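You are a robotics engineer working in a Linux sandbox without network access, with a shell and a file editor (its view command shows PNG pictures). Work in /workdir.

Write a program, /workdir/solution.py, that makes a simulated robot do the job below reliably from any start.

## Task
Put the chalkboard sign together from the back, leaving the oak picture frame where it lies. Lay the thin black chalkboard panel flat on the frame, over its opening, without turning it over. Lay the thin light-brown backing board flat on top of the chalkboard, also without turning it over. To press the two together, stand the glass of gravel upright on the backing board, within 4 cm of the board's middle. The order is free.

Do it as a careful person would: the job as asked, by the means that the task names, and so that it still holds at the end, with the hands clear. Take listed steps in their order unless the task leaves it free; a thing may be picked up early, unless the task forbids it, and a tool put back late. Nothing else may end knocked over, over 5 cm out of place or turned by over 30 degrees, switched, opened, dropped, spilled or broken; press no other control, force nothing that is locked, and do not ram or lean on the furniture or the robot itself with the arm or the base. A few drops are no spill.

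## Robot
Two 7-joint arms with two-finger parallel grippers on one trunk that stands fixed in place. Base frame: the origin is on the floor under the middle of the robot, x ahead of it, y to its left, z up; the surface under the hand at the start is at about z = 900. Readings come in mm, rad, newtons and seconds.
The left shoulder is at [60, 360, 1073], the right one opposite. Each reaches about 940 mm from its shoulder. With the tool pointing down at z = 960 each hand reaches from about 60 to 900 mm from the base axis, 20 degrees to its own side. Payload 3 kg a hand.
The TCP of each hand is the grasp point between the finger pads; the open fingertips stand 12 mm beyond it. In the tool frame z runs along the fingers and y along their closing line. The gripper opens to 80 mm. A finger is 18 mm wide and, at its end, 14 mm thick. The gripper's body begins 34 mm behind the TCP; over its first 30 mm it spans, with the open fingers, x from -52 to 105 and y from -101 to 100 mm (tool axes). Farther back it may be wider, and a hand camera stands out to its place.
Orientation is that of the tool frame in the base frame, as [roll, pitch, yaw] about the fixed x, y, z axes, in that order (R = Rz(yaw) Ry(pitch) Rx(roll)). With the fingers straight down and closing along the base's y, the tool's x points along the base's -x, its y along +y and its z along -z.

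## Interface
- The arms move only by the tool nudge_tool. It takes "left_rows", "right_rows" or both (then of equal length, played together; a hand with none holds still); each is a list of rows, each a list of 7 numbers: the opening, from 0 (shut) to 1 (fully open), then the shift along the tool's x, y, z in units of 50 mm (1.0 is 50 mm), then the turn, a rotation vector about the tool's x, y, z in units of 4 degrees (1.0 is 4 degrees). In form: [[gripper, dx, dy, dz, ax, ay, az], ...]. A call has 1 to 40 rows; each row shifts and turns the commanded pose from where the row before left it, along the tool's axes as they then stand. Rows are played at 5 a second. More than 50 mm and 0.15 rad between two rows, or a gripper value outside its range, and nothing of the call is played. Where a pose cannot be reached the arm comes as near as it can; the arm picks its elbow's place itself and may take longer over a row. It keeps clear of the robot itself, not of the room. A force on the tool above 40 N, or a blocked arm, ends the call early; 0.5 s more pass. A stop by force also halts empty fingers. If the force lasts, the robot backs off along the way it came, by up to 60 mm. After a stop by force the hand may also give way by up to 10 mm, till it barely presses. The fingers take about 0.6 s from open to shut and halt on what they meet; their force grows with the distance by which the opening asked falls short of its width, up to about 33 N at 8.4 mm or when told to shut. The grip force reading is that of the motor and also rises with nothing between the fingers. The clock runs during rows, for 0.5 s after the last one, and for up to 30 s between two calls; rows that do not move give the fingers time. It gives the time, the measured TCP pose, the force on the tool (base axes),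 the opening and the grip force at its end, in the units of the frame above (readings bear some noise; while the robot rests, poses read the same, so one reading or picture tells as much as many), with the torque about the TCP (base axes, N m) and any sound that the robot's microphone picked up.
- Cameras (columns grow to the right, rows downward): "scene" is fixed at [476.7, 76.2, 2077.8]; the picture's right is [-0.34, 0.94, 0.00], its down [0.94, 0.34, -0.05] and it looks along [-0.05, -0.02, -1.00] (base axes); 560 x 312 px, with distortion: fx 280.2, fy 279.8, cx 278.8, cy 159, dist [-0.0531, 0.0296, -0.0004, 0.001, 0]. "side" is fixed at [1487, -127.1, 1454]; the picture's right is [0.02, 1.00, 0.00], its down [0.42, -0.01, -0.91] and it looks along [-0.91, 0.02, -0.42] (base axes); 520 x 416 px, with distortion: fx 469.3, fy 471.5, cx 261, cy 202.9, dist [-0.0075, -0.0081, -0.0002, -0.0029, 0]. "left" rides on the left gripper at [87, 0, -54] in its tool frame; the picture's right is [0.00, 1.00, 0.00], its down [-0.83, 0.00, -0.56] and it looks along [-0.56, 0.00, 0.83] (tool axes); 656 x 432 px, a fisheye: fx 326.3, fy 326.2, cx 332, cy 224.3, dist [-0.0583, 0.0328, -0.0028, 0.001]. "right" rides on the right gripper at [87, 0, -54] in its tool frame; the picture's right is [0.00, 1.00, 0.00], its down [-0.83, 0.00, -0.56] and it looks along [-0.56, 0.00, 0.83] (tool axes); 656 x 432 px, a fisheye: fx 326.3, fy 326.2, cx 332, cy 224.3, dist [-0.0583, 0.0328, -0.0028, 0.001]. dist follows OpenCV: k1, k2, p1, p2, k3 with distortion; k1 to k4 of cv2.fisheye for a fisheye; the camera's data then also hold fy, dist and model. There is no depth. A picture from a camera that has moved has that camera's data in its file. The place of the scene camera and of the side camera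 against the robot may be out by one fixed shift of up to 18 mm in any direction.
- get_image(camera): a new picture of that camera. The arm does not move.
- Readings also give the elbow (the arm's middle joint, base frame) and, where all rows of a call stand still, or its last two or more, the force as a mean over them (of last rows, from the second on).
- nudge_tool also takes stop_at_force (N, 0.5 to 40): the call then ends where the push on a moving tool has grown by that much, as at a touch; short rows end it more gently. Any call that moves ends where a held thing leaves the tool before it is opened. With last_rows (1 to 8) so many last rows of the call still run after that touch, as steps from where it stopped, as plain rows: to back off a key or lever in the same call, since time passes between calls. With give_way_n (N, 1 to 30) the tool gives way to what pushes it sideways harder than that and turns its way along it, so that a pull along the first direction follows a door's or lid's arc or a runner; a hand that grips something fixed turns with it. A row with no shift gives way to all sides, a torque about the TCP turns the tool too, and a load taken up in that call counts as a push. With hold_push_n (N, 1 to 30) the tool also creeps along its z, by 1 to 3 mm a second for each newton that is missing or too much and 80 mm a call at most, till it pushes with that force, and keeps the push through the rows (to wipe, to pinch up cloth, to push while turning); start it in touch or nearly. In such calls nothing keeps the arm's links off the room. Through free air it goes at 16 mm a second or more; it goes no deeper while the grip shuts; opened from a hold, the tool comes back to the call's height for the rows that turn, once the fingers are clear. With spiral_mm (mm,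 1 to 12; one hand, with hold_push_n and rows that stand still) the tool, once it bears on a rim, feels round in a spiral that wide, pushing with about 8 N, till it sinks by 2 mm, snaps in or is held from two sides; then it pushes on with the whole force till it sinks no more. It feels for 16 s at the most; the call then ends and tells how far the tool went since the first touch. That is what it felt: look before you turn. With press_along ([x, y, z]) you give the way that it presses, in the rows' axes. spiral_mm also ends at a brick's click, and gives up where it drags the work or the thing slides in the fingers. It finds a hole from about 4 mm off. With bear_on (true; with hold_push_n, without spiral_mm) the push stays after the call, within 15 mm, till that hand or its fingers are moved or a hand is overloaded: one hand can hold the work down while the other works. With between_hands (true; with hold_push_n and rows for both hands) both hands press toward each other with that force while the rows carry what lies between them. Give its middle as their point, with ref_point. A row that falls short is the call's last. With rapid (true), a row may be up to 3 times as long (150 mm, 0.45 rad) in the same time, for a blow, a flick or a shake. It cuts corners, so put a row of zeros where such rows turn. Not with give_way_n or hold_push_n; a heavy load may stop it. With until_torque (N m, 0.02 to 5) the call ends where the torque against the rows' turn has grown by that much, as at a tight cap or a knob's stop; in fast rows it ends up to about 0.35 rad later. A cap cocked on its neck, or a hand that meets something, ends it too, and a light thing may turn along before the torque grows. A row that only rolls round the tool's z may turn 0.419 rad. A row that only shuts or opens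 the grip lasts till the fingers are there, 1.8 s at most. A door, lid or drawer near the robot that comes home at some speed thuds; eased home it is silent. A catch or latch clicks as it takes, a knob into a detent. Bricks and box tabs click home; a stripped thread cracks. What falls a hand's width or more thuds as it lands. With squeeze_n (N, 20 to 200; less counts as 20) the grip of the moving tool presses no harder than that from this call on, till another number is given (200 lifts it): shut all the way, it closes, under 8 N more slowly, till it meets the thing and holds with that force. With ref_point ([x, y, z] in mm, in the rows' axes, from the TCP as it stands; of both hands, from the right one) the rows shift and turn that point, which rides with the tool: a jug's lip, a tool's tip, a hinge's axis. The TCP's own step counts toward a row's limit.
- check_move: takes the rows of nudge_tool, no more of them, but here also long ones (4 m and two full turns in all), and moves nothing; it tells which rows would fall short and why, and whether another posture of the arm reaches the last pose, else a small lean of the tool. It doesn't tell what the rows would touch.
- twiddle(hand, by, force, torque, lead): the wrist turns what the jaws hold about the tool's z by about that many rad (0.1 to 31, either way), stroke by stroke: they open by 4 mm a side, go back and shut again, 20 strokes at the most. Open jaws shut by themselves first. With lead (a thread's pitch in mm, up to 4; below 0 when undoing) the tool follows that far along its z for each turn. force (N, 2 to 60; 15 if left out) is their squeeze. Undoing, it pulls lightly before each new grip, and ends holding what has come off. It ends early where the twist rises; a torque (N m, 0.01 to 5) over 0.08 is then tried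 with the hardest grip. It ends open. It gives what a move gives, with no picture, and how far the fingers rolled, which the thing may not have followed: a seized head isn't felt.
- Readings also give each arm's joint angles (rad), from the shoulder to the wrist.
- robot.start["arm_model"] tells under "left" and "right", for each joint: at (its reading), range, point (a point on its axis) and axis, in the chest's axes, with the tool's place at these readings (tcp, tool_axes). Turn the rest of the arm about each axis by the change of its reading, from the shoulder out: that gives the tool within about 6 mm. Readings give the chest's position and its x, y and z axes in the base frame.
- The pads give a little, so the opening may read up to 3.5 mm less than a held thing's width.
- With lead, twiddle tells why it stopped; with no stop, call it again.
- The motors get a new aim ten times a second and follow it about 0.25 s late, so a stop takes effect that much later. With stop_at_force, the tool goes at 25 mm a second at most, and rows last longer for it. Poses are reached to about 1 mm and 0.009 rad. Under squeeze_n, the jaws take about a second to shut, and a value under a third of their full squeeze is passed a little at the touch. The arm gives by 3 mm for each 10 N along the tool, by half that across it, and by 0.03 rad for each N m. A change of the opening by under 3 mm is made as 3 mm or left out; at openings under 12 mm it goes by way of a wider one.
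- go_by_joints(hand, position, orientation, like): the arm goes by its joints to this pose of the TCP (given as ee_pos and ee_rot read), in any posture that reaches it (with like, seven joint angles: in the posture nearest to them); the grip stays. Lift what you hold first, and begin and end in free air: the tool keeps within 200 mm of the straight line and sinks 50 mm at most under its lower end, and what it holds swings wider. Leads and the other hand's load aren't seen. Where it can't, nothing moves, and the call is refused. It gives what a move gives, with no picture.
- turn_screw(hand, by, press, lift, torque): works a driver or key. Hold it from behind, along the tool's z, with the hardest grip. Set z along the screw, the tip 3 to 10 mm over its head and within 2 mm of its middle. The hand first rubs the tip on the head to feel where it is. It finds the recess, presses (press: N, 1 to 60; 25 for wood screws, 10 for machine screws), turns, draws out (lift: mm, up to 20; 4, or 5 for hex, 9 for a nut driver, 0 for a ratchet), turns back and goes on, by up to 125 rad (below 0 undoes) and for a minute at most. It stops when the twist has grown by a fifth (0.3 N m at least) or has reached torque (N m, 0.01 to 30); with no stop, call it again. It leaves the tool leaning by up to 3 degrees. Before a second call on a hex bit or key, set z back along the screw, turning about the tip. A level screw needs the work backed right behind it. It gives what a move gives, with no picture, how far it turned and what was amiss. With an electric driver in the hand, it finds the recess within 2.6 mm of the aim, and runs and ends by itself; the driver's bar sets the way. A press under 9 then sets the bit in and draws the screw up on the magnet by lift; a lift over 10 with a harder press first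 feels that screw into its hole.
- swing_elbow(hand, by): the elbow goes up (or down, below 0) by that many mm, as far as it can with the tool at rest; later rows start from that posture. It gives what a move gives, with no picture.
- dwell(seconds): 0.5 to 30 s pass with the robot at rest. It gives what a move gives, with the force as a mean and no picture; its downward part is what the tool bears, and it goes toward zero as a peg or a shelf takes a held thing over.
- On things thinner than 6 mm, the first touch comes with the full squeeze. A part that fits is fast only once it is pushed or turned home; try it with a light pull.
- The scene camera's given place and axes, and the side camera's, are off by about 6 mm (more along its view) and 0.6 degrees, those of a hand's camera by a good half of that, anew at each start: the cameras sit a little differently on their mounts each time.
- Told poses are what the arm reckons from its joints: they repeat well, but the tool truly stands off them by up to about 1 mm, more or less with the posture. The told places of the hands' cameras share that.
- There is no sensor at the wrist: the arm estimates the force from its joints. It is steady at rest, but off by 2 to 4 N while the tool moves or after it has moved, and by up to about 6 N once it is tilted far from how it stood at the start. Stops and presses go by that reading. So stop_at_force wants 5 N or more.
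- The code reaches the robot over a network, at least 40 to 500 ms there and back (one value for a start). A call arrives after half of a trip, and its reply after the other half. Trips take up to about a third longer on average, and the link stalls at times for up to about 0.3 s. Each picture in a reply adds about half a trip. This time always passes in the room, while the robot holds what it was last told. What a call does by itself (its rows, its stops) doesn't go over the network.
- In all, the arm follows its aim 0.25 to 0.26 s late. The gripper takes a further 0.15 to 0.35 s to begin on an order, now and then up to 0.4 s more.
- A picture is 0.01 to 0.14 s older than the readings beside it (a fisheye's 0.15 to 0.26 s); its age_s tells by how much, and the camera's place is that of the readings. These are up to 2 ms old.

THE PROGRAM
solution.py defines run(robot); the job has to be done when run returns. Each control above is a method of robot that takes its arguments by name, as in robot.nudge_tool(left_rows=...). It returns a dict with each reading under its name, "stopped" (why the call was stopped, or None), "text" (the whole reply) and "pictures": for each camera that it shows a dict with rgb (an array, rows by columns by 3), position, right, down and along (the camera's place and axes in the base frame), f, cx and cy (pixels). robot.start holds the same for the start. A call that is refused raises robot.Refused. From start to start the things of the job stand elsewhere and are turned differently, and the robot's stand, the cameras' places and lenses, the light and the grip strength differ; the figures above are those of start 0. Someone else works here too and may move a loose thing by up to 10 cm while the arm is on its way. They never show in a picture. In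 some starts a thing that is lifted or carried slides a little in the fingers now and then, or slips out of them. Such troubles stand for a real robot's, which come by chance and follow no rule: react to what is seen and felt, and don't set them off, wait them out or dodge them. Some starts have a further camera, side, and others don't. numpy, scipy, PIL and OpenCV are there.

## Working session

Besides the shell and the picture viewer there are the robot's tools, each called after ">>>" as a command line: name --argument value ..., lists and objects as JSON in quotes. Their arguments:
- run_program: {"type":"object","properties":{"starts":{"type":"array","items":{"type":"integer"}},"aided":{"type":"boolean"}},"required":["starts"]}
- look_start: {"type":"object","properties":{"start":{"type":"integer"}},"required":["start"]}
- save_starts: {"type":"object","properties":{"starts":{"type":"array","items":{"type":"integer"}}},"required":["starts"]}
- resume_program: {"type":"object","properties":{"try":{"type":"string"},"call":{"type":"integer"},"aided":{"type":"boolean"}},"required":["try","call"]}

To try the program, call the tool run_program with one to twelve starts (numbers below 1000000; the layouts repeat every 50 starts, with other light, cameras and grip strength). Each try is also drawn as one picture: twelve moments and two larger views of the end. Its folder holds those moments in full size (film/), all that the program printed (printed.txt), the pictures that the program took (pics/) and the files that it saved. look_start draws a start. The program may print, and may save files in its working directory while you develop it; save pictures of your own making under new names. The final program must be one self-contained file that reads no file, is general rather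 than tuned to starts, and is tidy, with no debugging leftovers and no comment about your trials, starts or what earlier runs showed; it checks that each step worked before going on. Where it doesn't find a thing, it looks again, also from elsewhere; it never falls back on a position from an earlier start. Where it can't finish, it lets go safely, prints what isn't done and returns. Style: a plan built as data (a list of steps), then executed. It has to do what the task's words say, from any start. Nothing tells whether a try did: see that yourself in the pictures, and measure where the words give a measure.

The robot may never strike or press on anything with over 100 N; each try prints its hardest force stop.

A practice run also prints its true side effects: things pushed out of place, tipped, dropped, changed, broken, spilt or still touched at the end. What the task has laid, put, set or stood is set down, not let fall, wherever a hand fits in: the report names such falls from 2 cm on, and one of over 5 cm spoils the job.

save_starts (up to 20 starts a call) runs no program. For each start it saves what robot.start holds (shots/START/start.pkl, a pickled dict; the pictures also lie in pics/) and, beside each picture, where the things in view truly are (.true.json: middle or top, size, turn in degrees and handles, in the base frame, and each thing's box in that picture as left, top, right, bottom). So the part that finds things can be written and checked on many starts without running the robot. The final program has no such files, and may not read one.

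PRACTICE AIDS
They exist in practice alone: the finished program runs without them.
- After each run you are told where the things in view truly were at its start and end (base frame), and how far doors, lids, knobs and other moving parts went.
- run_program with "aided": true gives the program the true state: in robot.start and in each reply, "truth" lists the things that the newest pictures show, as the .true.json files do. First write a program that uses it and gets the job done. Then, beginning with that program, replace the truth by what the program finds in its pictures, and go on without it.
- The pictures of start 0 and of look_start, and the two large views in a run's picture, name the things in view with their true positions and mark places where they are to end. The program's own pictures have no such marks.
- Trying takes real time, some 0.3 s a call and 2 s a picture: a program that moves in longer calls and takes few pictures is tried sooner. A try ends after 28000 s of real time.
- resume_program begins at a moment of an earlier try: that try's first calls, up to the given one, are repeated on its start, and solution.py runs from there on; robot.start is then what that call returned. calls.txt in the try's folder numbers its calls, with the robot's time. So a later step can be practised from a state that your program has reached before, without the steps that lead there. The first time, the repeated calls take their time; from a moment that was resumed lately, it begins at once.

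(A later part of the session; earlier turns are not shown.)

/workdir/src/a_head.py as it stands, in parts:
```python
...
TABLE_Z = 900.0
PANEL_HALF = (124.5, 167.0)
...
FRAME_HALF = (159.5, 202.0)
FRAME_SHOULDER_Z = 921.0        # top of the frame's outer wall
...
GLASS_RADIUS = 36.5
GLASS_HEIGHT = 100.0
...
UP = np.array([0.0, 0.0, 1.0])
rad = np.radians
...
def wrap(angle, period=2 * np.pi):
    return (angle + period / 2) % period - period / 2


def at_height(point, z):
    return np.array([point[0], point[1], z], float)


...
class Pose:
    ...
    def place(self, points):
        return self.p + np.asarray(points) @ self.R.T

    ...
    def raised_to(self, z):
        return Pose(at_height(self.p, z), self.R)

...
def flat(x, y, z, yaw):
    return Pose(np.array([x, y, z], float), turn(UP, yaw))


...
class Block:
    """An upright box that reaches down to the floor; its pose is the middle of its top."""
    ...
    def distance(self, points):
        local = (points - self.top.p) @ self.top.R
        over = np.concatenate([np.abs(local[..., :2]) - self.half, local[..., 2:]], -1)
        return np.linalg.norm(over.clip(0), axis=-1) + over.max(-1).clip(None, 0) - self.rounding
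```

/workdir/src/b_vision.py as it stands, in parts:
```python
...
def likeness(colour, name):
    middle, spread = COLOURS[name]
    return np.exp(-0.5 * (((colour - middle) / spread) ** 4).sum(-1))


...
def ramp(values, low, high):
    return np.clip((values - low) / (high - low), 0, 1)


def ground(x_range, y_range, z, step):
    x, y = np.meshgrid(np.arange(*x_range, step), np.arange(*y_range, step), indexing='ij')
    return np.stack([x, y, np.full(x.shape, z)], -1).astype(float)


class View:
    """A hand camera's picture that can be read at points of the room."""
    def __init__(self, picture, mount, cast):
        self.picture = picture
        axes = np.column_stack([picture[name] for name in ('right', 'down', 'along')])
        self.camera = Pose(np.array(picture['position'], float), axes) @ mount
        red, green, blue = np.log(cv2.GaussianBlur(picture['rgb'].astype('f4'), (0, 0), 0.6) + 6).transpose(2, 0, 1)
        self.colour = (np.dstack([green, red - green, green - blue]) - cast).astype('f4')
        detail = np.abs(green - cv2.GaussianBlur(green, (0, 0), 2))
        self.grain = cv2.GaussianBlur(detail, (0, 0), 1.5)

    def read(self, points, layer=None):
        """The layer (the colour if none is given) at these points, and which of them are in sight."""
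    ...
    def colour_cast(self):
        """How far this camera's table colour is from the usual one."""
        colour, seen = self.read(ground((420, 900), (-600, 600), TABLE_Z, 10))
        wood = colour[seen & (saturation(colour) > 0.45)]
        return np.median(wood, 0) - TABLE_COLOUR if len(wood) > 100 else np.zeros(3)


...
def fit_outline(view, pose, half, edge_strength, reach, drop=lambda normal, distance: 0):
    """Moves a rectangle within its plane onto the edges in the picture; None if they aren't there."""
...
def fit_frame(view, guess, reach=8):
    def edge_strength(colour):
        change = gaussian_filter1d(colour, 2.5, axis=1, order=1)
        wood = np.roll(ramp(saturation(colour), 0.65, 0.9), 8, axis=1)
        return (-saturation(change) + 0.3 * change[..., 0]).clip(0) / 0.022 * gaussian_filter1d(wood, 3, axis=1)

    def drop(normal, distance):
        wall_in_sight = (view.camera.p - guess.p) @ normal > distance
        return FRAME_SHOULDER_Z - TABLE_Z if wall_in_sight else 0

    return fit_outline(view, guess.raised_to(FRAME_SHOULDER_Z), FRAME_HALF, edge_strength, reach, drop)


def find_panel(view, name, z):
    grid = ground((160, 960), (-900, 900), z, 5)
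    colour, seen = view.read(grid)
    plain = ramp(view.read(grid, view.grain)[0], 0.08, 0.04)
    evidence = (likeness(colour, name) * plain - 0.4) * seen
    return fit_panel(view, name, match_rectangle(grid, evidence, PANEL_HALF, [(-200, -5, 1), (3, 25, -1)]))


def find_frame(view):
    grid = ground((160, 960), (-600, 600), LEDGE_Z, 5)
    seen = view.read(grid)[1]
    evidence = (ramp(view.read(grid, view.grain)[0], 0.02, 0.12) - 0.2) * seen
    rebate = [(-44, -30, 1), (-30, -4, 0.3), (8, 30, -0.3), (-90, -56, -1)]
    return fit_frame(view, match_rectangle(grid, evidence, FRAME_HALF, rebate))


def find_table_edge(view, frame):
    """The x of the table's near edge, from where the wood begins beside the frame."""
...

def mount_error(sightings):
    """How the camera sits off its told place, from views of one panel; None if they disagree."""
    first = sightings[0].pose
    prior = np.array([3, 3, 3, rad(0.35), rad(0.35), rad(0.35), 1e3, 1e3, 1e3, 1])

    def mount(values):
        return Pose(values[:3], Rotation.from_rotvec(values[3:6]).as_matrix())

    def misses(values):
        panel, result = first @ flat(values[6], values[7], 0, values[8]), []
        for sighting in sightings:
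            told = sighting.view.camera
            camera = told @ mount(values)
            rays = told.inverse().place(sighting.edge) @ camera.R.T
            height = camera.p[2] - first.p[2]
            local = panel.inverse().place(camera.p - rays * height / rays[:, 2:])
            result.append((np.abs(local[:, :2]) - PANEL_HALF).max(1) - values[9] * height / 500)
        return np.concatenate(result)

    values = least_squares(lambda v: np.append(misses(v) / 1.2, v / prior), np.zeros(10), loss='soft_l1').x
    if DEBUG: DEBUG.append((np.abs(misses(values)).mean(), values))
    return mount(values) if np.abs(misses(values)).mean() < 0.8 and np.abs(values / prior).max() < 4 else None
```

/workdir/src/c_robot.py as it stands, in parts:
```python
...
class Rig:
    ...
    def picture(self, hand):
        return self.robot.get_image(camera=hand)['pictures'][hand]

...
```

>>> run_program --starts '[0,6,8,16,20,23,26,29]' --aided true

```text
start 0: the program ran to its end; ended at 31 s after 27 calls; force stops 0; side effects: none; picture: runs/009_start0/film.png
truly, at the start (base frame, mm): chalkboard panel middle [483.0, 349.0, 901.0], turned -88.0 degrees; oak picture frame middle [530.0, 0.0, 921.0], turned 0.0 degrees; backing board middle [470.0, -400.0, 901.0], turned -180.0 degrees; glass of gravel middle [818.0, 54.0, 950.0], turned 143.0 degrees; cotton rag middle [667.0, -472.0, 907.0], its own corners [[623.0, -385.0, 907.0], [632.0, -588.0, 909.0], [744.0, -560.0, 901.0], [693.0, -358.0, 901.0]], 44% lying open; cordless glue gun middle [793.0, 293.0, 1025.0], turned -14.0 degrees; glue gun trigger middle [771.0, 298.0, 1038.0], slid to -0.0 (shut 0.0, open 14.0); battery pack middle [746.0, 304.0, 923.0], turned -14.0 degrees;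 lettering sheet middle [855.0, -462.0, 900.0], its own corners [[719.0, -349.0, 900.0], [712.0, -565.0, 900.0], [991.0, -574.0, 900.0], [998.0, -359.0, 900.0]], 100% lying open; masking tape middle [600.0, -695.0, 912.0], turned -70.0 degrees; chalk marker middle [689.0, -670.0, 908.0], turned 2.0 degrees
truly, at the end (base frame, mm): chalkboard panel middle [483.0, 349.0, 901.0], turned -88.0 degrees; oak picture frame middle [530.0, 0.0, 921.0], turned 0.0 degrees; backing board middle [470.0, -400.0, 901.0], turned -180.0 degrees; glass of gravel middle [818.0, 54.0, 950.0], turned 143.0 degrees; glue gun trigger middle [771.0, 298.0, 1038.0], slid to -0.0 (shut 0.0, open 14.0); cordless glue gun middle [793.0, 293.0, 1025.0], turned -14.0 degrees; battery pack middle [746.0, 304.0, 923.0], turned -14.0 degrees
truly, parts that move: glue gun trigger slides from 0 (shut) to 14 (open) mm: -0 at the start, -0 to -0 on the way, -0 at the end; glue gun switch slides from 0 (shut) to 11 (open) mm: 11 at the start, 11 to 11 on the way, 11 at the end

start 6: the program ran to its end; ended at 32 s after 27 calls; force stops 0; side effects: none; picture: runs/009_start6/film.png
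truly, at the start (base frame, mm): chalkboard panel middle [391.0, 434.0, 901.0], turned 86.0 degrees; oak picture frame middle [430.0, 0.0, 921.0], turned 0.0 degrees; backing board middle [370.0, -400.0, 901.0], turned -180.0 degrees; glass of gravel middle [622.0, -273.0, 950.0], turned -157.0 degrees; cordless glue gun middle [693.0, 293.0, 1025.0], turned -14.0 degrees; glue gun trigger middle [671.0, 298.0, 1038.0], slid to -0.0 (shut 0.0, open 14.0); cotton rag middle [567.0, -472.0, 907.0], its own corners [[523.0, -385.0, 907.0], [532.0, -588.0, 909.0], [644.0, -560.0, 901.0], [593.0, -358.0, 901.0]], 44% lying open; battery pack middle [646.0, 304.0, 923.0], turned -14.0 degrees; lettering sheet middle [755.0, -462.0, 900.0], its own corners [[619.0, -349.0, 900.0], [612.0, -565.0, 900.0], [891.0, -574.0, 900.0], [898.0, -359.0, 900.0]], 100% lying open; chalk marker middle [589.0, -670.0, 908.0], turned 2.0 degrees; masking tape middle [500.0, -695.0, 912.0], turned -70.0 degrees
truly, at the end (base frame, mm): chalkboard panel middle [391.0, 434.0, 901.0], turned 86.0 degrees; oak picture frame middle [430.0, 0.0, 921.0], turned 0.0 degrees; backing board middle [370.0, -400.0, 901.0], turned -180.0 degrees; glass of gravel middle [622.0, -273.0, 950.0], turned -157.0 degrees; cotton rag middle [567.0, -472.0, 907.0], its own corners [[523.0, -385.0, 907.0], [532.0, -588.0, 909.0], [644.0, -560.0, 901.0], [593.0, -358.0, 901.0]], 44% lying open; lettering sheet middle [755.0, -462.0, 900.0], its own corners [[619.0, -349.0, 900.0], [612.0, -565.0, 900.0], [891.0, -574.0, 900.0], [898.0, -359.0, 900.0]], 100% lying open; cordless glue gun middle [693.0, 293.0, 1025.0], turned -14.0 degrees; glue gun trigger middle [671.0, 298.0, 1038.0], slid to -0.0 (shut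 0.0, open 14.0); staple gun lever middle [882.0, -346.0, 911.0], turned to -0.0 degrees (shut 0.0, open 25.0); chalk marker middle [589.0, -670.0, 908.0], turned 2.0 degrees; staple gun middle [954.0, -338.0, 911.0], turned -90.0 degrees; battery pack middle [646.0, 304.0, 923.0], turned -14.0 degrees; masking tape middle [500.0, -695.0, 912.0], turned -70.0 degrees; pencil middle [615.0, -685.0, 904.0], turned 86.0 degrees; silk dahlia middle [694.0, -690.0, 921.0], turned -70.0 degrees
truly, parts that move: glue gun trigger slides from 0 (shut) to 14 (open) mm: -0 at the start, -0 to -0 on the way, -0 at the end; glue gun switch slides from 0 (shut) to 11 (open) mm: 11 at the start, 11 to 11 on the way, 11 at the end; staple gun lever turns from 0 (shut) to 25 (open) degrees: -0 at the start, -0 to -0 on the way, -0 at the end

start 8: the program ran to its end; ended at 34 s after 27 calls; force stops 0; side effects: none; picture: runs/009_start8/film.png
truly, at the start (base frame, mm): chalkboard panel middle [434.0, 365.0, 901.0], turned 93.0 degrees; oak picture frame middle [444.0, -8.0, 921.0], turned -3.0 degrees; backing board middle [420.0, -400.0, 901.0], turned -180.0 degrees; glass of gravel middle [736.0, 134.0, 950.0], turned -104.0 degrees; cordless glue gun middle [743.0, 293.0, 1025.0], turned -14.0 degrees; glue gun trigger middle [721.0, 298.0, 1038.0], slid to -0.0 (shut 0.0, open 14.0); battery pack middle [696.0, 304.0, 923.0], turned -14.0 degrees; cotton rag middle [617.0, -472.0, 907.0], its own corners [[573.0, -385.0, 907.0], [582.0, -588.0, 909.0], [694.0, -560.0, 901.0], [643.0, -358.0, 901.0]], 44% lying open; lettering sheet middle [805.0, -462.0, 900.0], its own corners [[669.0, -349.0, 900.0], [662.0, -565.0, 900.0], [941.0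, -574.0, 900.0], [948.0, -359.0, 900.0]], 100% lying open; chalk marker middle [639.0, -670.0, 908.0], turned 2.0 degrees; masking tape middle [550.0, -695.0, 912.0], turned -70.0 degrees; small foam pumpkin middle [780.0, 522.0, 921.0], turned -90.0 degrees; pencil middle [665.0, -685.0, 904.0], turned 86.0 degrees; marker cap middle [643.0, -723.0, 909.0], turned 2.0 degrees; silk dahlia middle [744.0, -690.0, 921.0], turned -70.0 degrees; staple gun lever middle [932.0, -346.0, 911.0], turned to -0.0 degrees (shut 0.0, open 25.0)
truly, at the end (base frame, mm): chalkboard panel middle [434.0, 365.0, 901.0], turned 93.0 degrees; oak picture frame middle [444.0, -8.0, 921.0], turned -3.0 degrees; backing board middle [420.0, -400.0, 901.0], turned -180.0 degrees; glass of gravel middle [736.0, 134.0, 950.0], turned -104.0 degrees; cordless glue gun middle [743.0, 293.0, 1025.0], turned -14.0 degrees; glue gun trigger middle [721.0, 298.0, 1038.0], slid to -0.0 (shut 0.0, open 14.0); battery pack middle [696.0, 304.0, 923.0], turned -14.0 degrees; small foam pumpkin middle [780.0, 522.0, 921.0], turned -90.0 degrees
truly, parts that move: glue gun trigger slides from 0 (shut) to 14 (open) mm: -0 at the start, -0 to -0 on the way, -0 at the end; staple gun lever turns from 0 (shut) to 25 (open) degrees: -0 at the start, -0 to -0 on the way, -0 at the end; glue gun switch slides from 0 (shut) to 11 (open) mm: 11 at the start, 11 to 11 on the way, 11 at the end

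start 16: the program ran to its end; ended at 33 s after 27 calls; force stops 0; side effects: none; picture: runs/009_start16/film.png
truly, at the start (base frame, mm): chalkboard panel middle [505.0, 422.0, 901.0], turned -179.0 degrees; oak picture frame middle [534.0, -22.0, 921.0], turned -73.0 degrees; backing board middle [470.0, -400.0, 901.0], turned -180.0 degrees; glass of gravel middle [877.0, 7.0, 950.0], turned -96.0 degrees; cordless glue gun middle [793.0, 293.0, 1025.0], turned -14.0 degrees; glue gun trigger middle [771.0, 298.0, 1038.0], slid to -0.0 (shut 0.0, open 14.0); cotton rag middle [667.0, -472.0, 907.0], its own corners [[623.0, -385.0, 907.0], [632.0, -588.0, 909.0], [744.0, -560.0, 901.0], [693.0, -358.0, 901.0]], 44% lying open; battery pack middle [746.0, 304.0, 923.0], turned -14.0 degrees; chalk marker middle [689.0, -670.0, 908.0], turned 2.0 degrees; masking tape middle [600.0, -695.0, 912.0], turned -70.0 degrees; lettering sheet middle [855.0, -462.0, 900.0], its own corners [[719.0, -349.0, 900.0], [712.0, -565.0, 900.0], [991.0, -574.0, 900.0], [998.0, -359.0, 900.0]], 100% lying open; pencil middle [715.0, -685.0, 904.0], turned 86.0 degrees; marker cap middle [693.0, -723.0, 909.0], turned 2.0 degrees; berry sprig middle [442.0, -751.0, 912.0], turned -20.0 degrees; silk dahlia middle [794.0, -690.0, 921.0], turned -70.0 degrees
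truly, at the end (base frame, mm): chalkboard panel middle [505.0, 422.0, 901.0], turned -179.0 degrees; oak picture frame middle [534.0, -22.0, 921.0], turned -73.0 degrees; backing board middle [470.0, -400.0, 901.0], turned -180.0 degrees; glass of gravel middle [877.0, 7.0, 950.0], turned -96.0 degrees; glue gun trigger middle [771.0, 298.0, 1038.0], slid to -0.0 (shut 0.0, open 14.0); cordless glue gun middle [793.0, 293.0, 1025.0], turned -14.0 degrees; battery pack middle [746.0, 304.0, 923.0], turned -14.0 degrees; staple gun lever middle [982.0, -346.0, 911.0], turned to -0.0 degrees (shut 0.0, open 25.0); staple gun middle [1054.0, -338.0, 911.0], turned -90.0 degrees
truly, parts that move: glue gun trigger slides from 0 (shut) to 14 (open) mm: -0 at the start, -0 to -0 on the way, -0 at the end; glue gun switch slides from 0 (shut) to 11 (open) mm: 11 at the start, 11 to 11 on the way, 11 at the end; staple gun lever turns from 0 (shut) to 25 (open) degrees: -0 at the start, -0 to -0 on the way, -0 at the end

start 20: the program ran to its end; ended at 41 s after 27 calls; force stops 0; side effects: none; picture: runs/009_start20/film.png
truly, at the start (base frame, mm): chalkboard panel middle [459.0, 370.0, 901.0], turned 172.0 degrees; oak picture frame middle [626.0, 5.0, 921.0], turned 90.0 degrees; backing board middle [420.0, -400.0, 901.0], turned -180.0 degrees; glass of gravel middle [924.0, -164.0, 950.0], turned 23.0 degrees; cotton rag middle [617.0, -472.0, 907.0], its own corners [[573.0, -385.0, 907.0], [582.0, -588.0, 909.0], [694.0, -560.0, 901.0], [643.0, -358.0, 901.0]], 44% lying open; glue gun switch middle [704.0, 329.0, 1088.0], slid to 11.0 (shut 0.0, open 11.0); cordless glue gun middle [743.0, 293.0, 1025.0], turned -14.0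 degrees; glue gun trigger middle [721.0, 298.0, 1038.0], slid to -0.0 (shut 0.0, open 14.0); lettering sheet middle [805.0, -462.0, 900.0], its own corners [[669.0, -349.0, 900.0], [662.0, -565.0, 900.0], [941.0, -574.0, 900.0], [948.0, -359.0, 900.0]], 100% lying open; battery pack middle [696.0, 304.0, 923.0], turned -14.0 degrees; chalk marker middle [639.0, -670.0, 908.0], turned 2.0 degrees; masking tape middle [550.0, -695.0, 912.0], turned -70.0 degrees; pencil middle [665.0, -685.0, 904.0], turned 86.0 degrees; marker cap middle [643.0, -723.0, 909.0], turned 2.0 degrees; silk dahlia middle [744.0, -690.0, 921.0], turned -70.0 degrees; staple gun lever middle [932.0, -346.0, 911.0], turned to -0.0 degrees (shut 0.0, open 25.0)
truly, at the end (base frame, mm): chalkboard panel middle [459.0, 370.0, 901.0], turned 172.0 degrees; oak picture frame middle [626.0, 5.0, 921.0], turned 90.0 degrees; backing board middle [420.0, -400.0, 901.0], turned -180.0 degrees; glass of gravel middle [924.0, -164.0, 950.0], turned 23.0 degrees; staple gun lever middle [932.0, -346.0, 911.0], turned to -0.0 degrees (shut 0.0, open 25.0); staple gun middle [1004.0, -338.0, 911.0], turned -90.0 degrees; glue gun switch middle [704.0, 329.0, 1088.0], slid to 11.0 (shut 0.0, open 11.0); lettering sheet middle [805.0, -462.0, 900.0], its own corners [[669.0, -349.0, 900.0], [662.0, -565.0, 900.0], [941.0, -574.0, 900.0], [948.0, -359.0, 900.0]], 100% lying open; cordless glue gun middle [743.0, 293.0, 1025.0], turned -14.0 degrees; glue gun trigger middle [721.0, 298.0, 1038.0], slid to -0.0 (shut 0.0, open 14.0); cotton rag middle [617.0, -472.0, 907.0], its own corners [[573.0, -385.0, 907.0], [582.0, -588.0, 909.0], [694.0, -560.0, 901.0], [643.0, -358.0, 901.0]], 44% lying open;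 battery pack middle [696.0, 304.0, 923.0], turned -14.0 degrees
truly, parts that move: glue gun switch slides from 0 (shut) to 11 (open) mm: 11 at the start, 11 to 11 on the way, 11 at the end; glue gun trigger slides from 0 (shut) to 14 (open) mm: -0 at the start, -0 to -0 on the way, -0 at the end; staple gun lever turns from 0 (shut) to 25 (open) degrees: -0 at the start, -0 to -0 on the way, -0 at the end

start 23: the program ran to its end; ended at 35 s after 27 calls; force stops 0; side effects: none; picture: runs/009_start23/film.png
truly, at the start (base frame, mm): chalkboard panel middle [389.0, 396.0, 901.0], turned -178.0 degrees; oak picture frame middle [416.0, -63.0, 921.0], turned -83.0 degrees; backing board middle [355.0, -466.0, 901.0], turned 2.0 degrees; glass of gravel middle [591.0, -330.0, 950.0], turned 48.0 degrees; cotton rag middle [567.0, -522.0, 907.0], its own corners [[523.0, -435.0, 907.0], [532.0, -638.0, 909.0], [644.0, -610.0, 901.0], [593.0, -408.0, 901.0]], 44% lying open; cordless glue gun middle [693.0, 243.0, 1025.0], turned -14.0 degrees; glue gun trigger middle [671.0, 248.0, 1038.0], slid to -0.0 (shut 0.0, open 14.0); glue gun switch middle [654.0, 279.0, 1088.0], slid to 11.0 (shut 0.0, open 11.0); battery pack middle [646.0, 254.0, 923.0], turned -14.0 degrees; masking tape middle [500.0, -745.0, 912.0], turned -70.0 degrees; chalk marker middle [589.0, -720.0, 908.0], turned 2.0 degrees; berry sprig middle [342.0, -801.0, 912.0], turned -20.0 degrees; pencil middle [615.0, -735.0, 904.0], turned 86.0 degrees; marker cap middle [593.0, -773.0, 909.0], turned 2.0 degrees; lettering sheet middle [755.0, -512.0, 900.0], its own corners [[619.0, -399.0, 900.0], [612.0, -615.0, 900.0], [891.0, -624.0, 900.0], [898.0, -409.0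, 900.0]], 100% lying open
truly, at the end (base frame, mm): chalkboard panel middle [389.0, 396.0, 901.0], turned -178.0 degrees; oak picture frame middle [416.0, -63.0, 921.0], turned -83.0 degrees; backing board middle [355.0, -466.0, 901.0], turned 2.0 degrees; glass of gravel middle [591.0, -330.0, 950.0], turned 48.0 degrees; cotton rag middle [567.0, -522.0, 907.0], its own corners [[523.0, -435.0, 907.0], [532.0, -638.0, 909.0], [644.0, -610.0, 901.0], [593.0, -408.0, 901.0]], 44% lying open; glue gun switch middle [654.0, 279.0, 1088.0], slid to 11.0 (shut 0.0, open 11.0); lettering sheet middle [755.0, -512.0, 900.0], its own corners [[619.0, -399.0, 900.0], [612.0, -615.0, 900.0], [891.0, -624.0, 900.0], [898.0, -409.0, 900.0]], 100% lying open; cordless glue gun middle [693.0, 243.0, 1025.0], turned -14.0 degrees; glue gun trigger middle [671.0, 248.0, 1038.0], slid to -0.0 (shut 0.0, open 14.0); staple gun lever middle [882.0, -396.0, 911.0], turned to -0.0 degrees (shut 0.0, open 25.0); chalk marker middle [589.0, -720.0, 908.0], turned 2.0 degrees; masking tape middle [500.0, -745.0, 912.0], turned -70.0 degrees; battery pack middle [646.0, 254.0, 923.0], turned -14.0 degrees; pencil middle [615.0, -735.0, 904.0], turned 86.0 degrees
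truly, parts that move: glue gun trigger slides from 0 (shut) to 14 (open) mm: -0 at the start, -0 to -0 on the way, -0 at the end; glue gun switch slides from 0 (shut) to 11 (open) mm: 11 at the start, 11 to 11 on the way, 11 at the end; staple gun lever turns from 0 (shut) to 25 (open) degrees: -0 at the start, -0 to -0 on the way, -0 at the end

start 26: the program ran to its end; ended at 33 s after 27 calls; force stops 0; side effects: none; picture: runs/009_start26/film.png
truly, at the start (base frame, mm): chalkboard panel middle [400.0, 446.0, 901.0], turned -7.0 degrees; oak picture frame middle [582.0, 28.0, 921.0], turned -85.0 degrees; backing board middle [370.0, -350.0, 901.0], turned 180.0 degrees; glass of gravel middle [902.0, -33.0, 950.0], turned 52.0 degrees; glue gun trigger middle [671.0, 348.0, 1038.0], slid to -0.0 (shut 0.0, open 14.0); cordless glue gun middle [693.0, 342.0, 1025.0], turned -14.0 degrees; cotton rag middle [567.0, -422.0, 907.0], its own corners [[523.0, -335.0, 907.0], [532.0, -538.0, 909.0], [644.0, -510.0, 901.0], [593.0, -308.0, 901.0]], 44% lying open; battery pack middle [646.0, 354.0, 923.0], turned -14.0 degrees; lettering sheet middle [755.0, -412.0, 900.0], its own corners [[619.0, -300.0, 900.0], [612.0, -515.0, 900.0], [891.0, -525.0, 900.0], [898.0, -309.0, 900.0]], 100% lying open; chalk marker middle [589.0, -620.0, 908.0], turned 2.0 degrees; staple gun lever middle [882.0, -296.0, 911.0], turned to -0.0 degrees (shut 0.0, open 25.0); masking tape middle [500.0, -645.0, 912.0], turned -70.0 degrees; pencil middle [615.0, -636.0, 904.0], turned 86.0 degrees
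truly, at the end (base frame, mm): chalkboard panel middle [400.0, 446.0, 901.0], turned -7.0 degrees; oak picture frame middle [582.0, 28.0, 921.0], turned -85.0 degrees; backing board middle [370.0, -350.0, 901.0], turned 180.0 degrees; glass of gravel middle [902.0, -33.0, 950.0], turned 52.0 degrees; staple gun lever middle [882.0, -296.0, 911.0], turned to -0.0 degrees (shut 0.0, open 25.0); staple gun middle [954.0, -288.0, 911.0], turned -90.0 degrees; glue gun switch middle [654.0, 379.0, 1088.0], slid to 11.0 (shut 0.0, open 11.0); cordless glue gun middle [693.0, 342.0, 1025.0], turned -14.0 degrees; glue gun trigger middle [671.0, 348.0, 1038.0], slid to -0.0 (shut 0.0, open 14.0); lettering sheet middle [755.0, -412.0, 900.0], its own corners [[619.0, -300.0, 900.0], [612.0, -515.0, 900.0], [891.0, -525.0, 900.0], [898.0, -309.0, 900.0]], 100% lying open; battery pack middle [646.0, 354.0, 923.0], turned -14.0 degrees
truly, parts that move: glue gun trigger slides from 0 (shut) to 14 (open) mm: -0 at the start, -0 to -0 on the way, -0 at the end; staple gun lever turns from 0 (shut) to 25 (open) degrees: -0 at the start, -0 to -0 on the way, -0 at the end; glue gun switch slides from 0 (shut) to 11 (open) mm: 11 at the start, 11 to 11 on the way, 11 at the end

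start 29: the program ran to its end; ended at 34 s after 27 calls; force stops 0; side effects: none; picture: runs/009_start29/film.png
truly, at the start (base frame, mm): chalkboard panel middle [420.0, 410.0, 901.0], turned 0.0 degrees; oak picture frame middle [631.0, -13.0, 921.0], turned -177.0 degrees; backing board middle [420.0, -400.0, 901.0], turned 180.0 degrees; glass of gravel middle [899.0, -178.0, 950.0], turned -19.0 degrees; cordless glue gun middle [743.0, 292.0, 1025.0], turned -14.0 degrees; glue gun trigger middle [721.0, 298.0, 1038.0], slid to -0.0 (shut 0.0, open 14.0); cotton rag middle [617.0, -472.0, 907.0], its own corners [[573.0, -385.0, 907.0], [582.0, -588.0, 909.0], [694.0, -560.0, 901.0], [643.0, -358.0, 901.0]], 44% lying open; battery pack middle [696.0, 304.0, 923.0], turned -14.0 degrees; masking tape middle [550.0, -695.0, 912.0], turned -70.0 degrees; chalk marker middle [639.0, -670.0, 908.0], turned 2.0 degrees
truly, at the end (base frame, mm): chalkboard panel middle [420.0, 410.0, 901.0], turned 0.0 degrees; oak picture frame middle [631.0, -13.0, 921.0], turned -177.0 degrees; backing board middle [420.0, -400.0, 901.0], turned 180.0 degrees; glass of gravel middle [899.0, -178.0, 950.0], turned -19.0 degrees; staple gun lever middle [932.0, -346.0, 911.0], turned to -0.0 degrees (shut 0.0, open 25.0); staple gun middle [1004.0, -338.0, 911.0], turned -90.0 degrees; lettering sheet middle [805.0, -462.0, 900.0], its own corners [[669.0, -350.0, 900.0], [662.0, -565.0, 900.0], [941.0, -575.0, 900.0], [948.0, -359.0, 900.0]], 100% lying open; cordless glue gun middle [743.0, 292.0, 1025.0], turned -14.0 degrees; glue gun trigger middle [721.0, 298.0, 1038.0], slid to -0.0 (shut 0.0, open 14.0); cotton rag middle [617.0, -472.0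, 907.0], its own corners [[573.0, -385.0, 907.0], [582.0, -588.0, 909.0], [694.0, -560.0, 901.0], [643.0, -358.0, 901.0]], 44% lying open; battery pack middle [696.0, 304.0, 923.0], turned -14.0 degrees
truly, parts that move: glue gun trigger slides from 0 (shut) to 14 (open) mm: -0 at the start, -0 to -0 on the way, -0 at the end; glue gun switch slides from 0 (shut) to 11 (open) mm: 11 at the start, 11 to 11 on the way, 11 at the end; staple gun lever turns from 0 (shut) to 25 (open) degrees: -0 at the start, -0 to -0 on the way, -0 at the end
```

```bash
cd /workdir; cat runs/009*/printed.txt; cat > dev/tv.py <<'E'
import pickle,sys,time,glob
DEBUG=[0]; exec(open('src/a_head.py').read()+open('src/b_vision.py').read())
np.set_printoptions(precision=1,suppress=True,linewidth=200)
I=flat(0,0,0,0)
def err(p,t):
    if p is None: return '      None    '
    p=p.pose; return '%4.1f %4.1f %4.1f'%(p.p[0]-t['centre'][0],p.p[1]-t['centre'][1],np.degrees(wrap(p.yaw-rad(t['yaw']),np.pi)))
def sup(): return ''.join(str(min(9,int(x*10))) for x in DEBUG[-1][0])+' %4.1f'%DEBUG[-1][1][3]
N={'L':('chalkboard','chalkboard panel'),'R':('backing board','backing board')}
def load(s,show=False):
    D,T=pickle.load(open(f'runs/009_start{s}/data.pkl','rb')); V={}
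    for h in 'LR':
        cast=View(D[h+'1'],I,0).colour_cast(); name,tn=N[h]
        S=[find_panel(View(D[h+n],I,cast),name,902) for n in '1ab']
        m=mount_error(S); d=DEBUG[-1]
        for n in D:
            if n[0]==h: V[n]=View(D[n],m,cast)
        if show: print('%2d'%s,h,'rms %.2f'%d[0],d[1][:3],np.degrees(d[1][3:6]).round(1),d[1][9].round(1),' | '.join(err(find_panel(V[h+n],name,902),T[tn]) for n in '1ab'),'| raw',err(S[0],T[tn]))
    return V,T
S=(0,6,8,16,20,23,26,29)
if __name__=='__main__':
  for s in S:
    V,T=load(s,'cal' in sys.argv)
    if 'frame' in sys.argv: print('%2d'%s,' | '.join(n+' '+err(find_frame(V[n]),T['oak picture frame'])+' '+sup() for n in ('L1','Lg','Lf','Rf','Rg')))
E
python3 dev/tv.py cal; python3 dev/tv.py frame
```

```text
 0 L rms 0.28 [-5.4 -1.9  0.8] [0.  0.2 0.1] -1.3 -0.6  0.0  0.1 | -0.6  0.4 -0.2 | -0.6 -0.0  0.1 | raw  1.4  4.3  0.2
 0 R rms 0.29 [ 2.   2.2 -1.4] [-0.3  0.7 -0.7] -0.3 -1.5 -0.7  0.4 | -1.4 -0.5  0.5 | -1.4 -0.6  0.3 | raw -8.0 -8.3 -0.4
 6 L rms 0.36 [-1.5 -4.6  0.7] [-0.2 -0.4  1.2] -2.2  0.8  1.6 -1.3 |  0.7  1.6 -1.4 |  0.9  1.6 -0.9 | raw -1.4  3.6 -0.1
 6 R rms 0.23 [-1.5  0.9 -6.1] [-0.2 -0.1 -0.6] 0.4 -0.2 -1.4  0.6 | -0.1 -1.3  0.6 | -0.1 -1.7  0.4 | raw -2.7  4.6  0.0
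 8 L rms 0.32 [-0.6 -1.7  1.7] [-0.4  0.  -0. ] -1.9 -3.3  1.1 -0.4 | -3.4  1.0 -0.6 | -3.4  0.9 -0.4 | raw -6.4  1.9 -0.5
 8 R rms 0.26 [1.1 1.9 1.7] [0.1 0.1 0.1] -0.6  1.1 -0.3  0.7 |  1.1 -0.4  0.7 |  1.1 -0.3  0.6 | raw -0.6 -2.7  0.7
16 L rms 0.24 [ 1.5 -3.  -4.8] [-0.2 -0.1  0.2] -1.7 -0.2  0.3 -0.7 | -0.2  0.2 -0.8 | -0.1  0.2 -1.0 | raw  1.0 -1.4 -0.5
16 R rms 0.29 [1.8 0.2 3.3] [-0.3  0.2 -0.6] -0.7 -0.4  0.1  0.9 | -0.3  0.1  0.9 | -0.3  0.1  0.7 | raw -5.5 -3.0  0.3
20 L rms 0.21 [ 2.1 -1.5  3.4] [-0.3 -0.1  0.4] -1.5 -0.7 -0.2 -0.1 | -0.7 -0.2 -0.1 | -0.6 -0.1 -0.0 | raw -3.7 -1.7  0.2
20 R rms 0.27 [-2.7  3.  -3.7] [ 0.2 -0.1  0.1] -0.4  0.4  0.4  0.1 |  0.4  0.4  0.0 |  0.4  0.5  0.1 | raw  1.2  5.3  0.2
23 L rms 0.30 [ 0.  -8.   0.2] [-0.5 -0.   0.6] -1.7 -1.2  1.0 -1.0 | -1.1  0.9 -0.9 | -1.1  1.1 -0.9 | raw  0.0 -0.2 -0.5
23 R rms 0.22 [ 4.3  2.  -7.7] [ 0.3 -0.3 -0. ] -0.4  0.2 -0.0  0.6 | -0.3 -1.1  0.7 | -0.4 -1.7  0.4 | raw  4.4  2.3  0.6
26 L rms 0.29 [-0.5  0.6  1.5] [-0.3  0.  -0. ] -1.8 -0.0  0.2  0.3 | -0.1  0.1  0.1 | -0.0  0.1  0.5 | raw -4.1  1.0  0.2
26 R rms 0.30 [-3.6  0.2  4.1] [-0.5  0.   0.2] 0.0  0.6 -0.6 -0.3 |  0.8 -0.5 -0.2 |  0.7 -0.5 -0.4 | raw -5.4  1.3 -0.1
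29 L rms 0.29 [ 4.2 -3.   3.7] [-0.3 -0.4  0.5] -1.5  0.2 -0.7 -0.7 |  0.5 -0.9 -1.0 |  0.3 -0.6 -0.6 | raw -1.8 -0.8 -0.2
29 R rms 0.27 [-0.7  0.7 -0.2] [-0.2  0.  -0.2] -0.2 -1.6  1.0  0.1 | -1.5  1.1  0.2 | -1.6  1.0  0.0 | raw -4.7  1.9 -0.1
 0 L1 -4.8  7.9 -0.4 9099  0.7 | Lg -1.5  9.1 -0.4 9089 -0.3 | Lf -1.3  1.8 -0.7 9089 -0.5 | Rf -3.7  1.4  0.5 9089  0.0 | Rg -2.9  1.3  0.4 9098 -0.6
 6 L1 -8.2  9.1 -1.1 9079 -2.0 | Lg  1.9  3.3 -1.1 7079 -1.5 | Lf  1.4  0.5 -1.0 9095 -1.5 | Rf -0.4 -0.3  0.6 9098 -0.4 | Rg -0.1  0.7  0.6 9096 -0.5
 8 L1 -2.2  5.2  0.6 9297 -2.0 | Lg -1.3  3.9  0.6 9199 -1.8 | Lf -1.0  0.7  0.4 9098 -1.8 | Rf  0.8  0.5  1.0 9098 -1.1 | Rg  0.5  0.1  1.0 9097 -1.2
16 L1 -2.8  4.2 -0.5 6309 -1.6 | Lg -3.9  6.6 -1.0 8904 -1.6 | Lf  1.6  0.1 -0.9 9928 -1.5 | Rf  0.1 -0.1  0.4 9928 -1.8 | Rg  0.0  1.5  0.3 9809 -1.7
20 L1 -0.6  5.6 -0.3 7206 -0.4 | Lg  0.0  5.0 -0.5 9907 -0.7 | Lf -0.4  0.0 -0.5 9939 -0.5 | Rf  0.6  0.4 -0.3 9909 -1.2 | Rg  0.2  2.9 -0.2 8909 -1.5
23 L1 -9.6  7.3 -0.5 9900 -0.1 | Lg -2.2  6.8 -0.7 9800 -0.3 | Lf  0.6 -0.1 -0.3 7918 -2.0 | Rf  1.3  0.1  0.5 9919 -2.5 | Rg -0.4 -0.3  0.6 8909 -2.9
26 L1 -1.1  7.5 -0.6 8207 -1.8 | Lg  2.1  5.8 -0.6 9307 -1.2 | Lf  0.9  1.4 -0.9 8708 -1.8 | Rf  4.3 -0.9 -0.8 9909 -0.5 | Rg  2.1  0.1 -0.9 8909 -1.6
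29 L1 -4.9  0.8 -0.1 2068 -0.8 | Lg  1.4  0.1 -0.8 6069 -1.4 | Lf -0.3 -0.8 -0.7 9044 -0.4 | Rf -1.8  2.0  0.2 9069 -0.8 | Rg -2.8  0.8  0.1 9099 -1.8
```

```bash
cd /workdir; cat > dev/tg.py <<'E'
import sys; sys.path.insert(0,'dev'); from tv import *
rows=[]
for s in S:
    V,T=load(s); g=np.array(T['glass of gravel']['centre']); h='L' if 'Lp' in V else 'R'; cells=[]
    for n,z,res in ((h+'2',945,1),(h+'2',1000,1),(h+'p',1000,1)):
        v=V[n]; G=ground((g[0]-100,g[0]+100),(g[1]-100,g[1]+100),z,res)
        im=v.read(G,v.picture['rgb'])[0][...,::-1].copy()
        if z==1000:
            for a in np.arange(0,6.28,0.4): cv2.circle(im,(int(round(100+36.5*np.cos(a))),int(round(100+36.5*np.sin(a)))),0,(0,255,0))
        cells.append(im)
    cells.append(cv2.resize(V[h+'q'].picture['rgb'][...,::-1],(304,200),interpolation=cv2.INTER_AREA))
    rows.append(np.hstack(cells))
cv2.imwrite('v/a.png',np.hstack([np.vstack(rows[:4]),np.vstack(rows[4:])]))
E
python3 dev/tg.py
```

```text
(no output)
```

View /workdir/v/a.png

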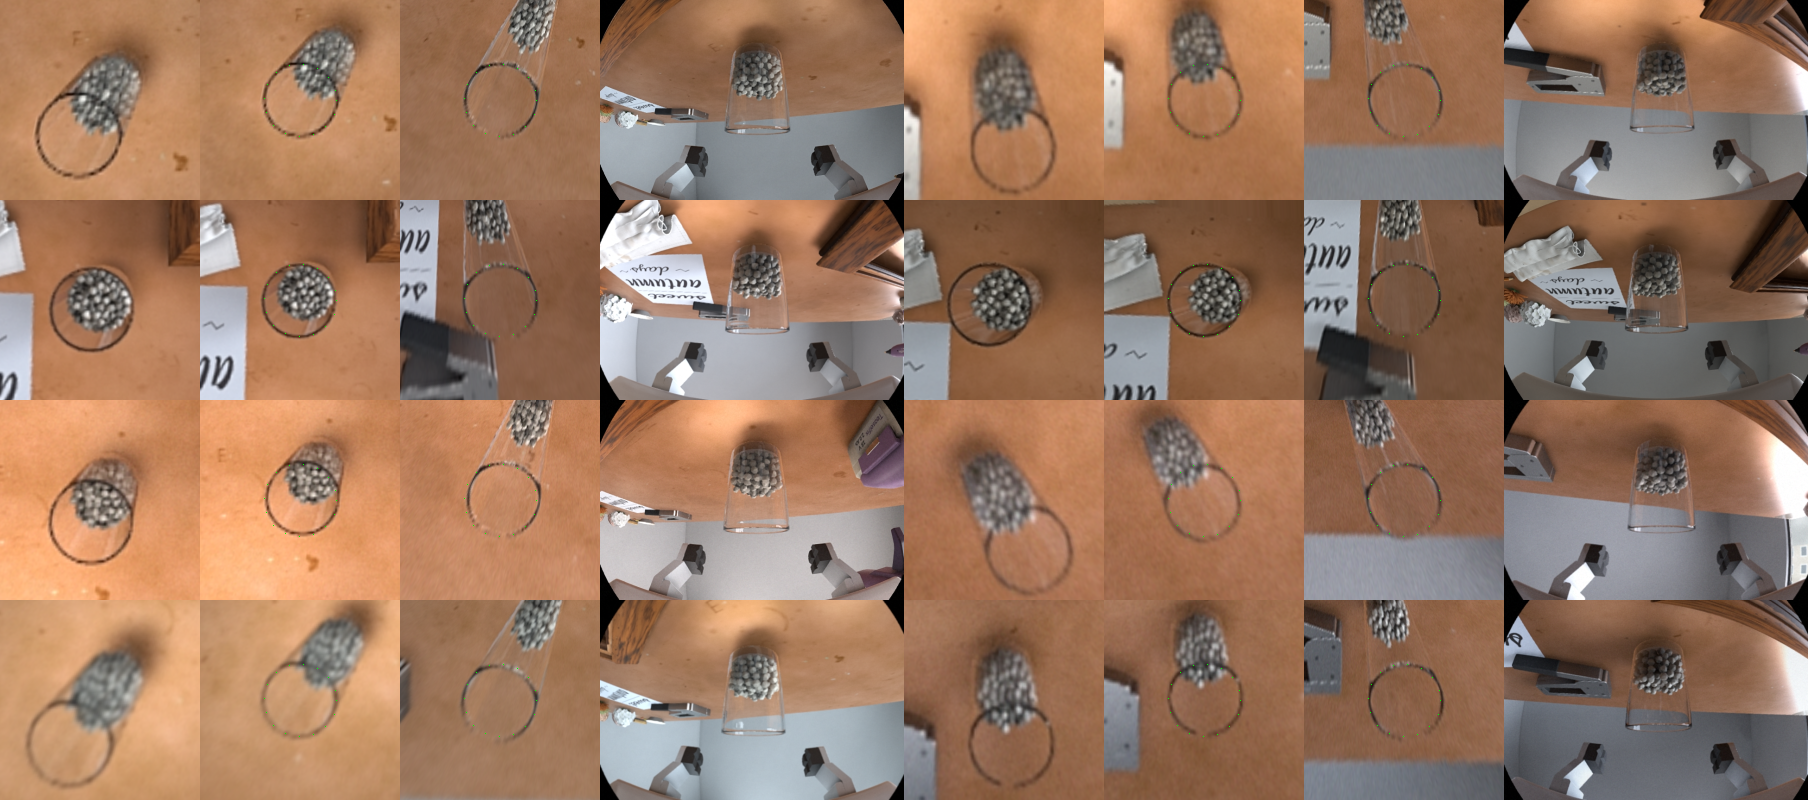

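```bash
cd /workdir; python3 - <<'E'
s=open('src/b_vision.py').read()
s=s.replace("""        detail = np.abs(green - cv2.GaussianBlur(green, (0, 0), 2))
        self.grain = cv2.GaussianBlur(detail, (0, 0), 1.5)
""","""        self.dark_lines = cv2.GaussianBlur(green, (0, 0), 2) - green
        self.grain = cv2.GaussianBlur(np.abs(self.dark_lines), (0, 0), 1.5)
""")
s=s.replace("""    return fit_outline(view, guess.raised_to(FRAME_SHOULDER_Z), FRAME_HALF, edge_strength, reach, drop)""",
"""    return fit_outline(view, guess.raised_to(FRAME_SHOULDER_Z), np.array(FRAME_HALF) - 1.5, edge_strength, reach, drop)""")
s=s.replace("""def mount_error(""","""def ring_mean(values, step, inner, outer):
    reach = int(outer / step) + 1
    radius = np.hypot(*np.mgrid[-reach:reach + 1, -reach:reach + 1]) * step
    ring = ramp(radius, inner - step, inner) * ramp(radius, outer + step, outer)
    return cv2.filter2D(values.astype('f4'), -1, (ring / ring.sum()).astype('f4'), borderType=cv2.BORDER_CONSTANT)


def find_glass(view, foot_z):
    \"\"\"The middle of the foot of an upright glass: a dark ring above a heap of grey stones.\"\"\"
    def rim_score(grid, step):
        dark, seen = view.read(grid, view.dark_lines)
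        return ring_mean(np.tanh(dark / 0.06) * seen, step, GLASS_RADIUS - 0.5, GLASS_RADIUS + 0.5)

    grid = ground((260, 1120), (-640, 640), foot_z + GLASS_HEIGHT, 2)
    heap = grid - UP * 60
    colour, seen = view.read(heap)
    stones = likeness(colour, 'gravel') * ramp(view.read(heap, view.grain)[0], 0.02, 0.045) * seen
    score = rim_score(grid, 2) * ring_mean(stones, 2, 0, 22)
    x, y, z = grid[np.unravel_index(score.argmax(), score.shape)]
    if DEBUG: o = score.copy(); o[np.linalg.norm(grid - (x, y, z), axis=-1) < 30] = 0; DEBUG.append((score.max(), o.max()))
    if score.max() < 0.22:
        return None
    grid = ground((x - 45, x + 45), (y - 45, y + 45), z, 0.5)
    score = rim_score(grid, 0.5) * (np.linalg.norm(grid - (x, y, z), axis=-1) < 5)
    return at_height(grid[np.unravel_index(score.argmax(), score.shape)], foot_z)


def find_glue_gun(views):
    \"\"\"Points that fill the purple glue gun, the one tall thing about, carved out from several views.\"\"\"
    gun = []
    for z in np.arange(TABLE_Z + 10, TABLE_Z + 250, 12):
        grid = ground((300, 1100), (-100, 700), z, 10)
        purple, bare = 0, False
        for view in views:
            colour, seen = view.read(grid)
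            purple += seen & (colour[..., 2] < -0.13) & (colour[..., 1] > 0.06)
            bare |= seen & (colour[..., 1] > 0.24) & (colour[..., 2] > 0.22)
        gun.append(grid[(purple >= 2) & ~bare])
    tops = np.vstack(gun)
    return np.vstack([tops - UP * depth for depth in (0, 20, 40)])


def find_clutter(view, edge, known):
    \"\"\"Points on the small things that lie about on the table, the known blocks left out.\"\"\"
    grid = ground((edge + 25, edge + 420), (-880, 880), TABLE_Z + 10, 8)
    grain, seen = view.read(grid, view.grain)
    busy = seen & (grain > 0.07) & np.all([block.distance(grid) > 35 for block in known], 0)
    return grid[cv2.morphologyEx(busy.astype('u1'), cv2.MORPH_OPEN, np.ones((2, 2))) > 0]


def mount_error(""")
open('src/b_vision.py','w').write(s)
E
cat > dev/tg.py <<'E'
import sys; sys.path.insert(0,'dev'); from tv import *
cells=[]
for s in S:
    V,T=load(s); g=np.array(T['glass of gravel']['centre']); h='L' if 'Lp' in V else 'R'; out=''
    for n in ('L2','R2',h+'p','L1','Rf'):
        t0=time.time(); r=find_glass(V[n],900); out+=' | %s %s %.2f %.2f'%(n,None if r is None else (r-g)[:2],*DEBUG[-1])
    print(s,out,'%.1f'%(time.time()-t0))
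    gun=find_glue_gun([V[n] for n in ('L1','L2','R2','Lg')])
    G=ground((200,1000),(-900,900),905,4); im=np.zeros(G.shape,'u1')
    P=lambda n,hf:Block(n,flat(*T[n]['centre'][:2],T[n]['foot_top_z'][1],rad(T[n]['yaw'])),hf)
    known=[P('oak picture frame',FRAME_HALF),P('chalkboard panel',PANEL_HALF),P('backing board',PANEL_HALF)]
    xe=T['cordless glue gun']['centre'][0]-433; cl=[]
    for n,sg in (('L1',1),('R1',-1)):
        a,ok=V[n].read(G,V[n].picture['rgb']); m=(G[...,1]*sg>=0); im[m]=a[m][:,::-1]
        c=find_clutter(V[n],xe,known); cl.append(c[c[:,1]*sg>150])
    for p in np.vstack(cl): cv2.circle(im,(int((p[1]+900)/4),int((p[0]-200)/4)),0,(0,255,0))
    for p in gun: cv2.circle(im,(int((p[1]+900)/4),int((p[0]-200)/4)),0,(255,255,0) if p[2]<1000 else (0,0,255))
    cv2.polylines(im,[((P('cordless glue gun',0).top.place([[109,40,0],[109,-40,0],[-109,-40,0],[-109,40,0]])[:,1::-1]+[900,-200])/4).astype('i4')],True,(255,255,255))
    print('   gun',len(gun),gun.min(0),gun.max(0),'edge',xe,[find_table_edge(V[n],known[0].top) for n in('L1','R1','Lg','Rg')])
    cells.append(im)
cv2.imwrite('v/a.png',cv2.resize(np.hstack([np.vstack(cells[:4]),np.vstack(cells[4:])]),None,fx=1.6,fy=1.6,interpolation=cv2.INTER_NEAREST))
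E
python3 dev/tg.py
```

```text
0  | L2 [-0.5  0. ] 0.76 0.39 | R2 [-4.5 -0.5] 0.78 0.32 | Lp [0. 0.] 0.42 0.33 | L1 None 0.19 0.17 | Rf [-3.  2.] 0.78 0.21 0.1
   gun 2139 [640. 260. 870.] [ 880.  350. 1138.] edge 360.0 [364.0, 350.0, 362.0, 350.0]
6  | L2 [-6. 10.] 0.68 0.36 | R2 [ 0.5 -1.5] 0.55 0.22 | Rp [2. 0.] 0.37 0.29 | L1 [-16.5   3.5] 0.75 0.28 | Rf [2. 1.] 0.31 0.18 0.1
   gun 2604 [550. 260. 870.] [ 820.  350. 1138.] edge 260.0 [268.0, 256.0, 258.0, 263.0]
8  | L2 [-2.5  2. ] 0.59 0.45 | R2 [-3.  -0.5] 0.73 0.24 | Lp [-1.  3.] 0.33 0.30 | L1 [-4.  2.] 0.44 0.28 | Rf None 0.13 0.13 0.1
   gun 2370 [610. 260. 870.] [ 820.  350. 1138.] edge 310.0 [300.0, 300.0, 312.0, 302.0]
16  | L2 [-0.5 -1.5] 0.80 0.41 | R2 [-3.5  0.5] 0.77 0.25 | Lp [ 2.5 -2. ] 0.34 0.26 | L1 None 0.22 0.15 | Rf [-2.  5.] 0.77 0.21 0.1
   gun 2106 [640. 260. 870.] [ 880.  350. 1138.] edge 360.0 [362.0, 350.0, 360.0, 354.0]
20  | L2 [-0.5 -1. ] 0.73 0.42 | R2 [0.  0.5] 0.78 0.26 | Rp [0.5 1. ] 0.42 0.13 | L1 [-127.5  466. ] 0.23 0.16 | Rf [-74. 701.] 0.24 0.21 0.1
   gun 3681 [610. 260. 870.] [ 850.  350. 1138.] edge 310.0 [312.0, 302.0, 316.0, 314.0]
23  | L2 [-6.  7.] 0.78 0.35 | R2 [0. 0.] 0.44 0.31 | Rp [-1.  0.] 0.41 0.26 | L1 [-11.5  -0.5] 0.79 0.23 | Rf [-0.5  3. ] 0.40 0.16 0.1
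   gun 2580 [580. 210. 870.] [ 810.  290. 1138.] edge 260.0 [258.0, 264.0, 256.0, 264.0]
26  | L2 [-1.  -0.5] 0.75 0.39 | R2 [ 2.5 -1.5] 0.74 0.24 | Rp [0.5 0. ] 0.48 0.11 | L1 [-196.  -367.5] 0.23 0.22 | Rf [ 6. -4.] 0.71 0.19 0.1
   gun 4134 [580. 310. 870.] [ 850.  420. 1138.] edge 260.0 [262.0, 255.0, 266.0, 264.0]
29  | L2 [-4. -5.] 0.58 0.34 | R2 [-2.   1.5] 0.71 0.21 | Rp [1.  1.5] 0.47 0.10 | L1 [-105.   477.5] 0.30 0.25 | Rf [-49.5 715.5] 0.24 0.22 0.1
   gun 2871 [610. 260. 870.] [ 820.  350. 1138.] edge 310.0 [308.0, 312.0, 310.0, 312.0]
```

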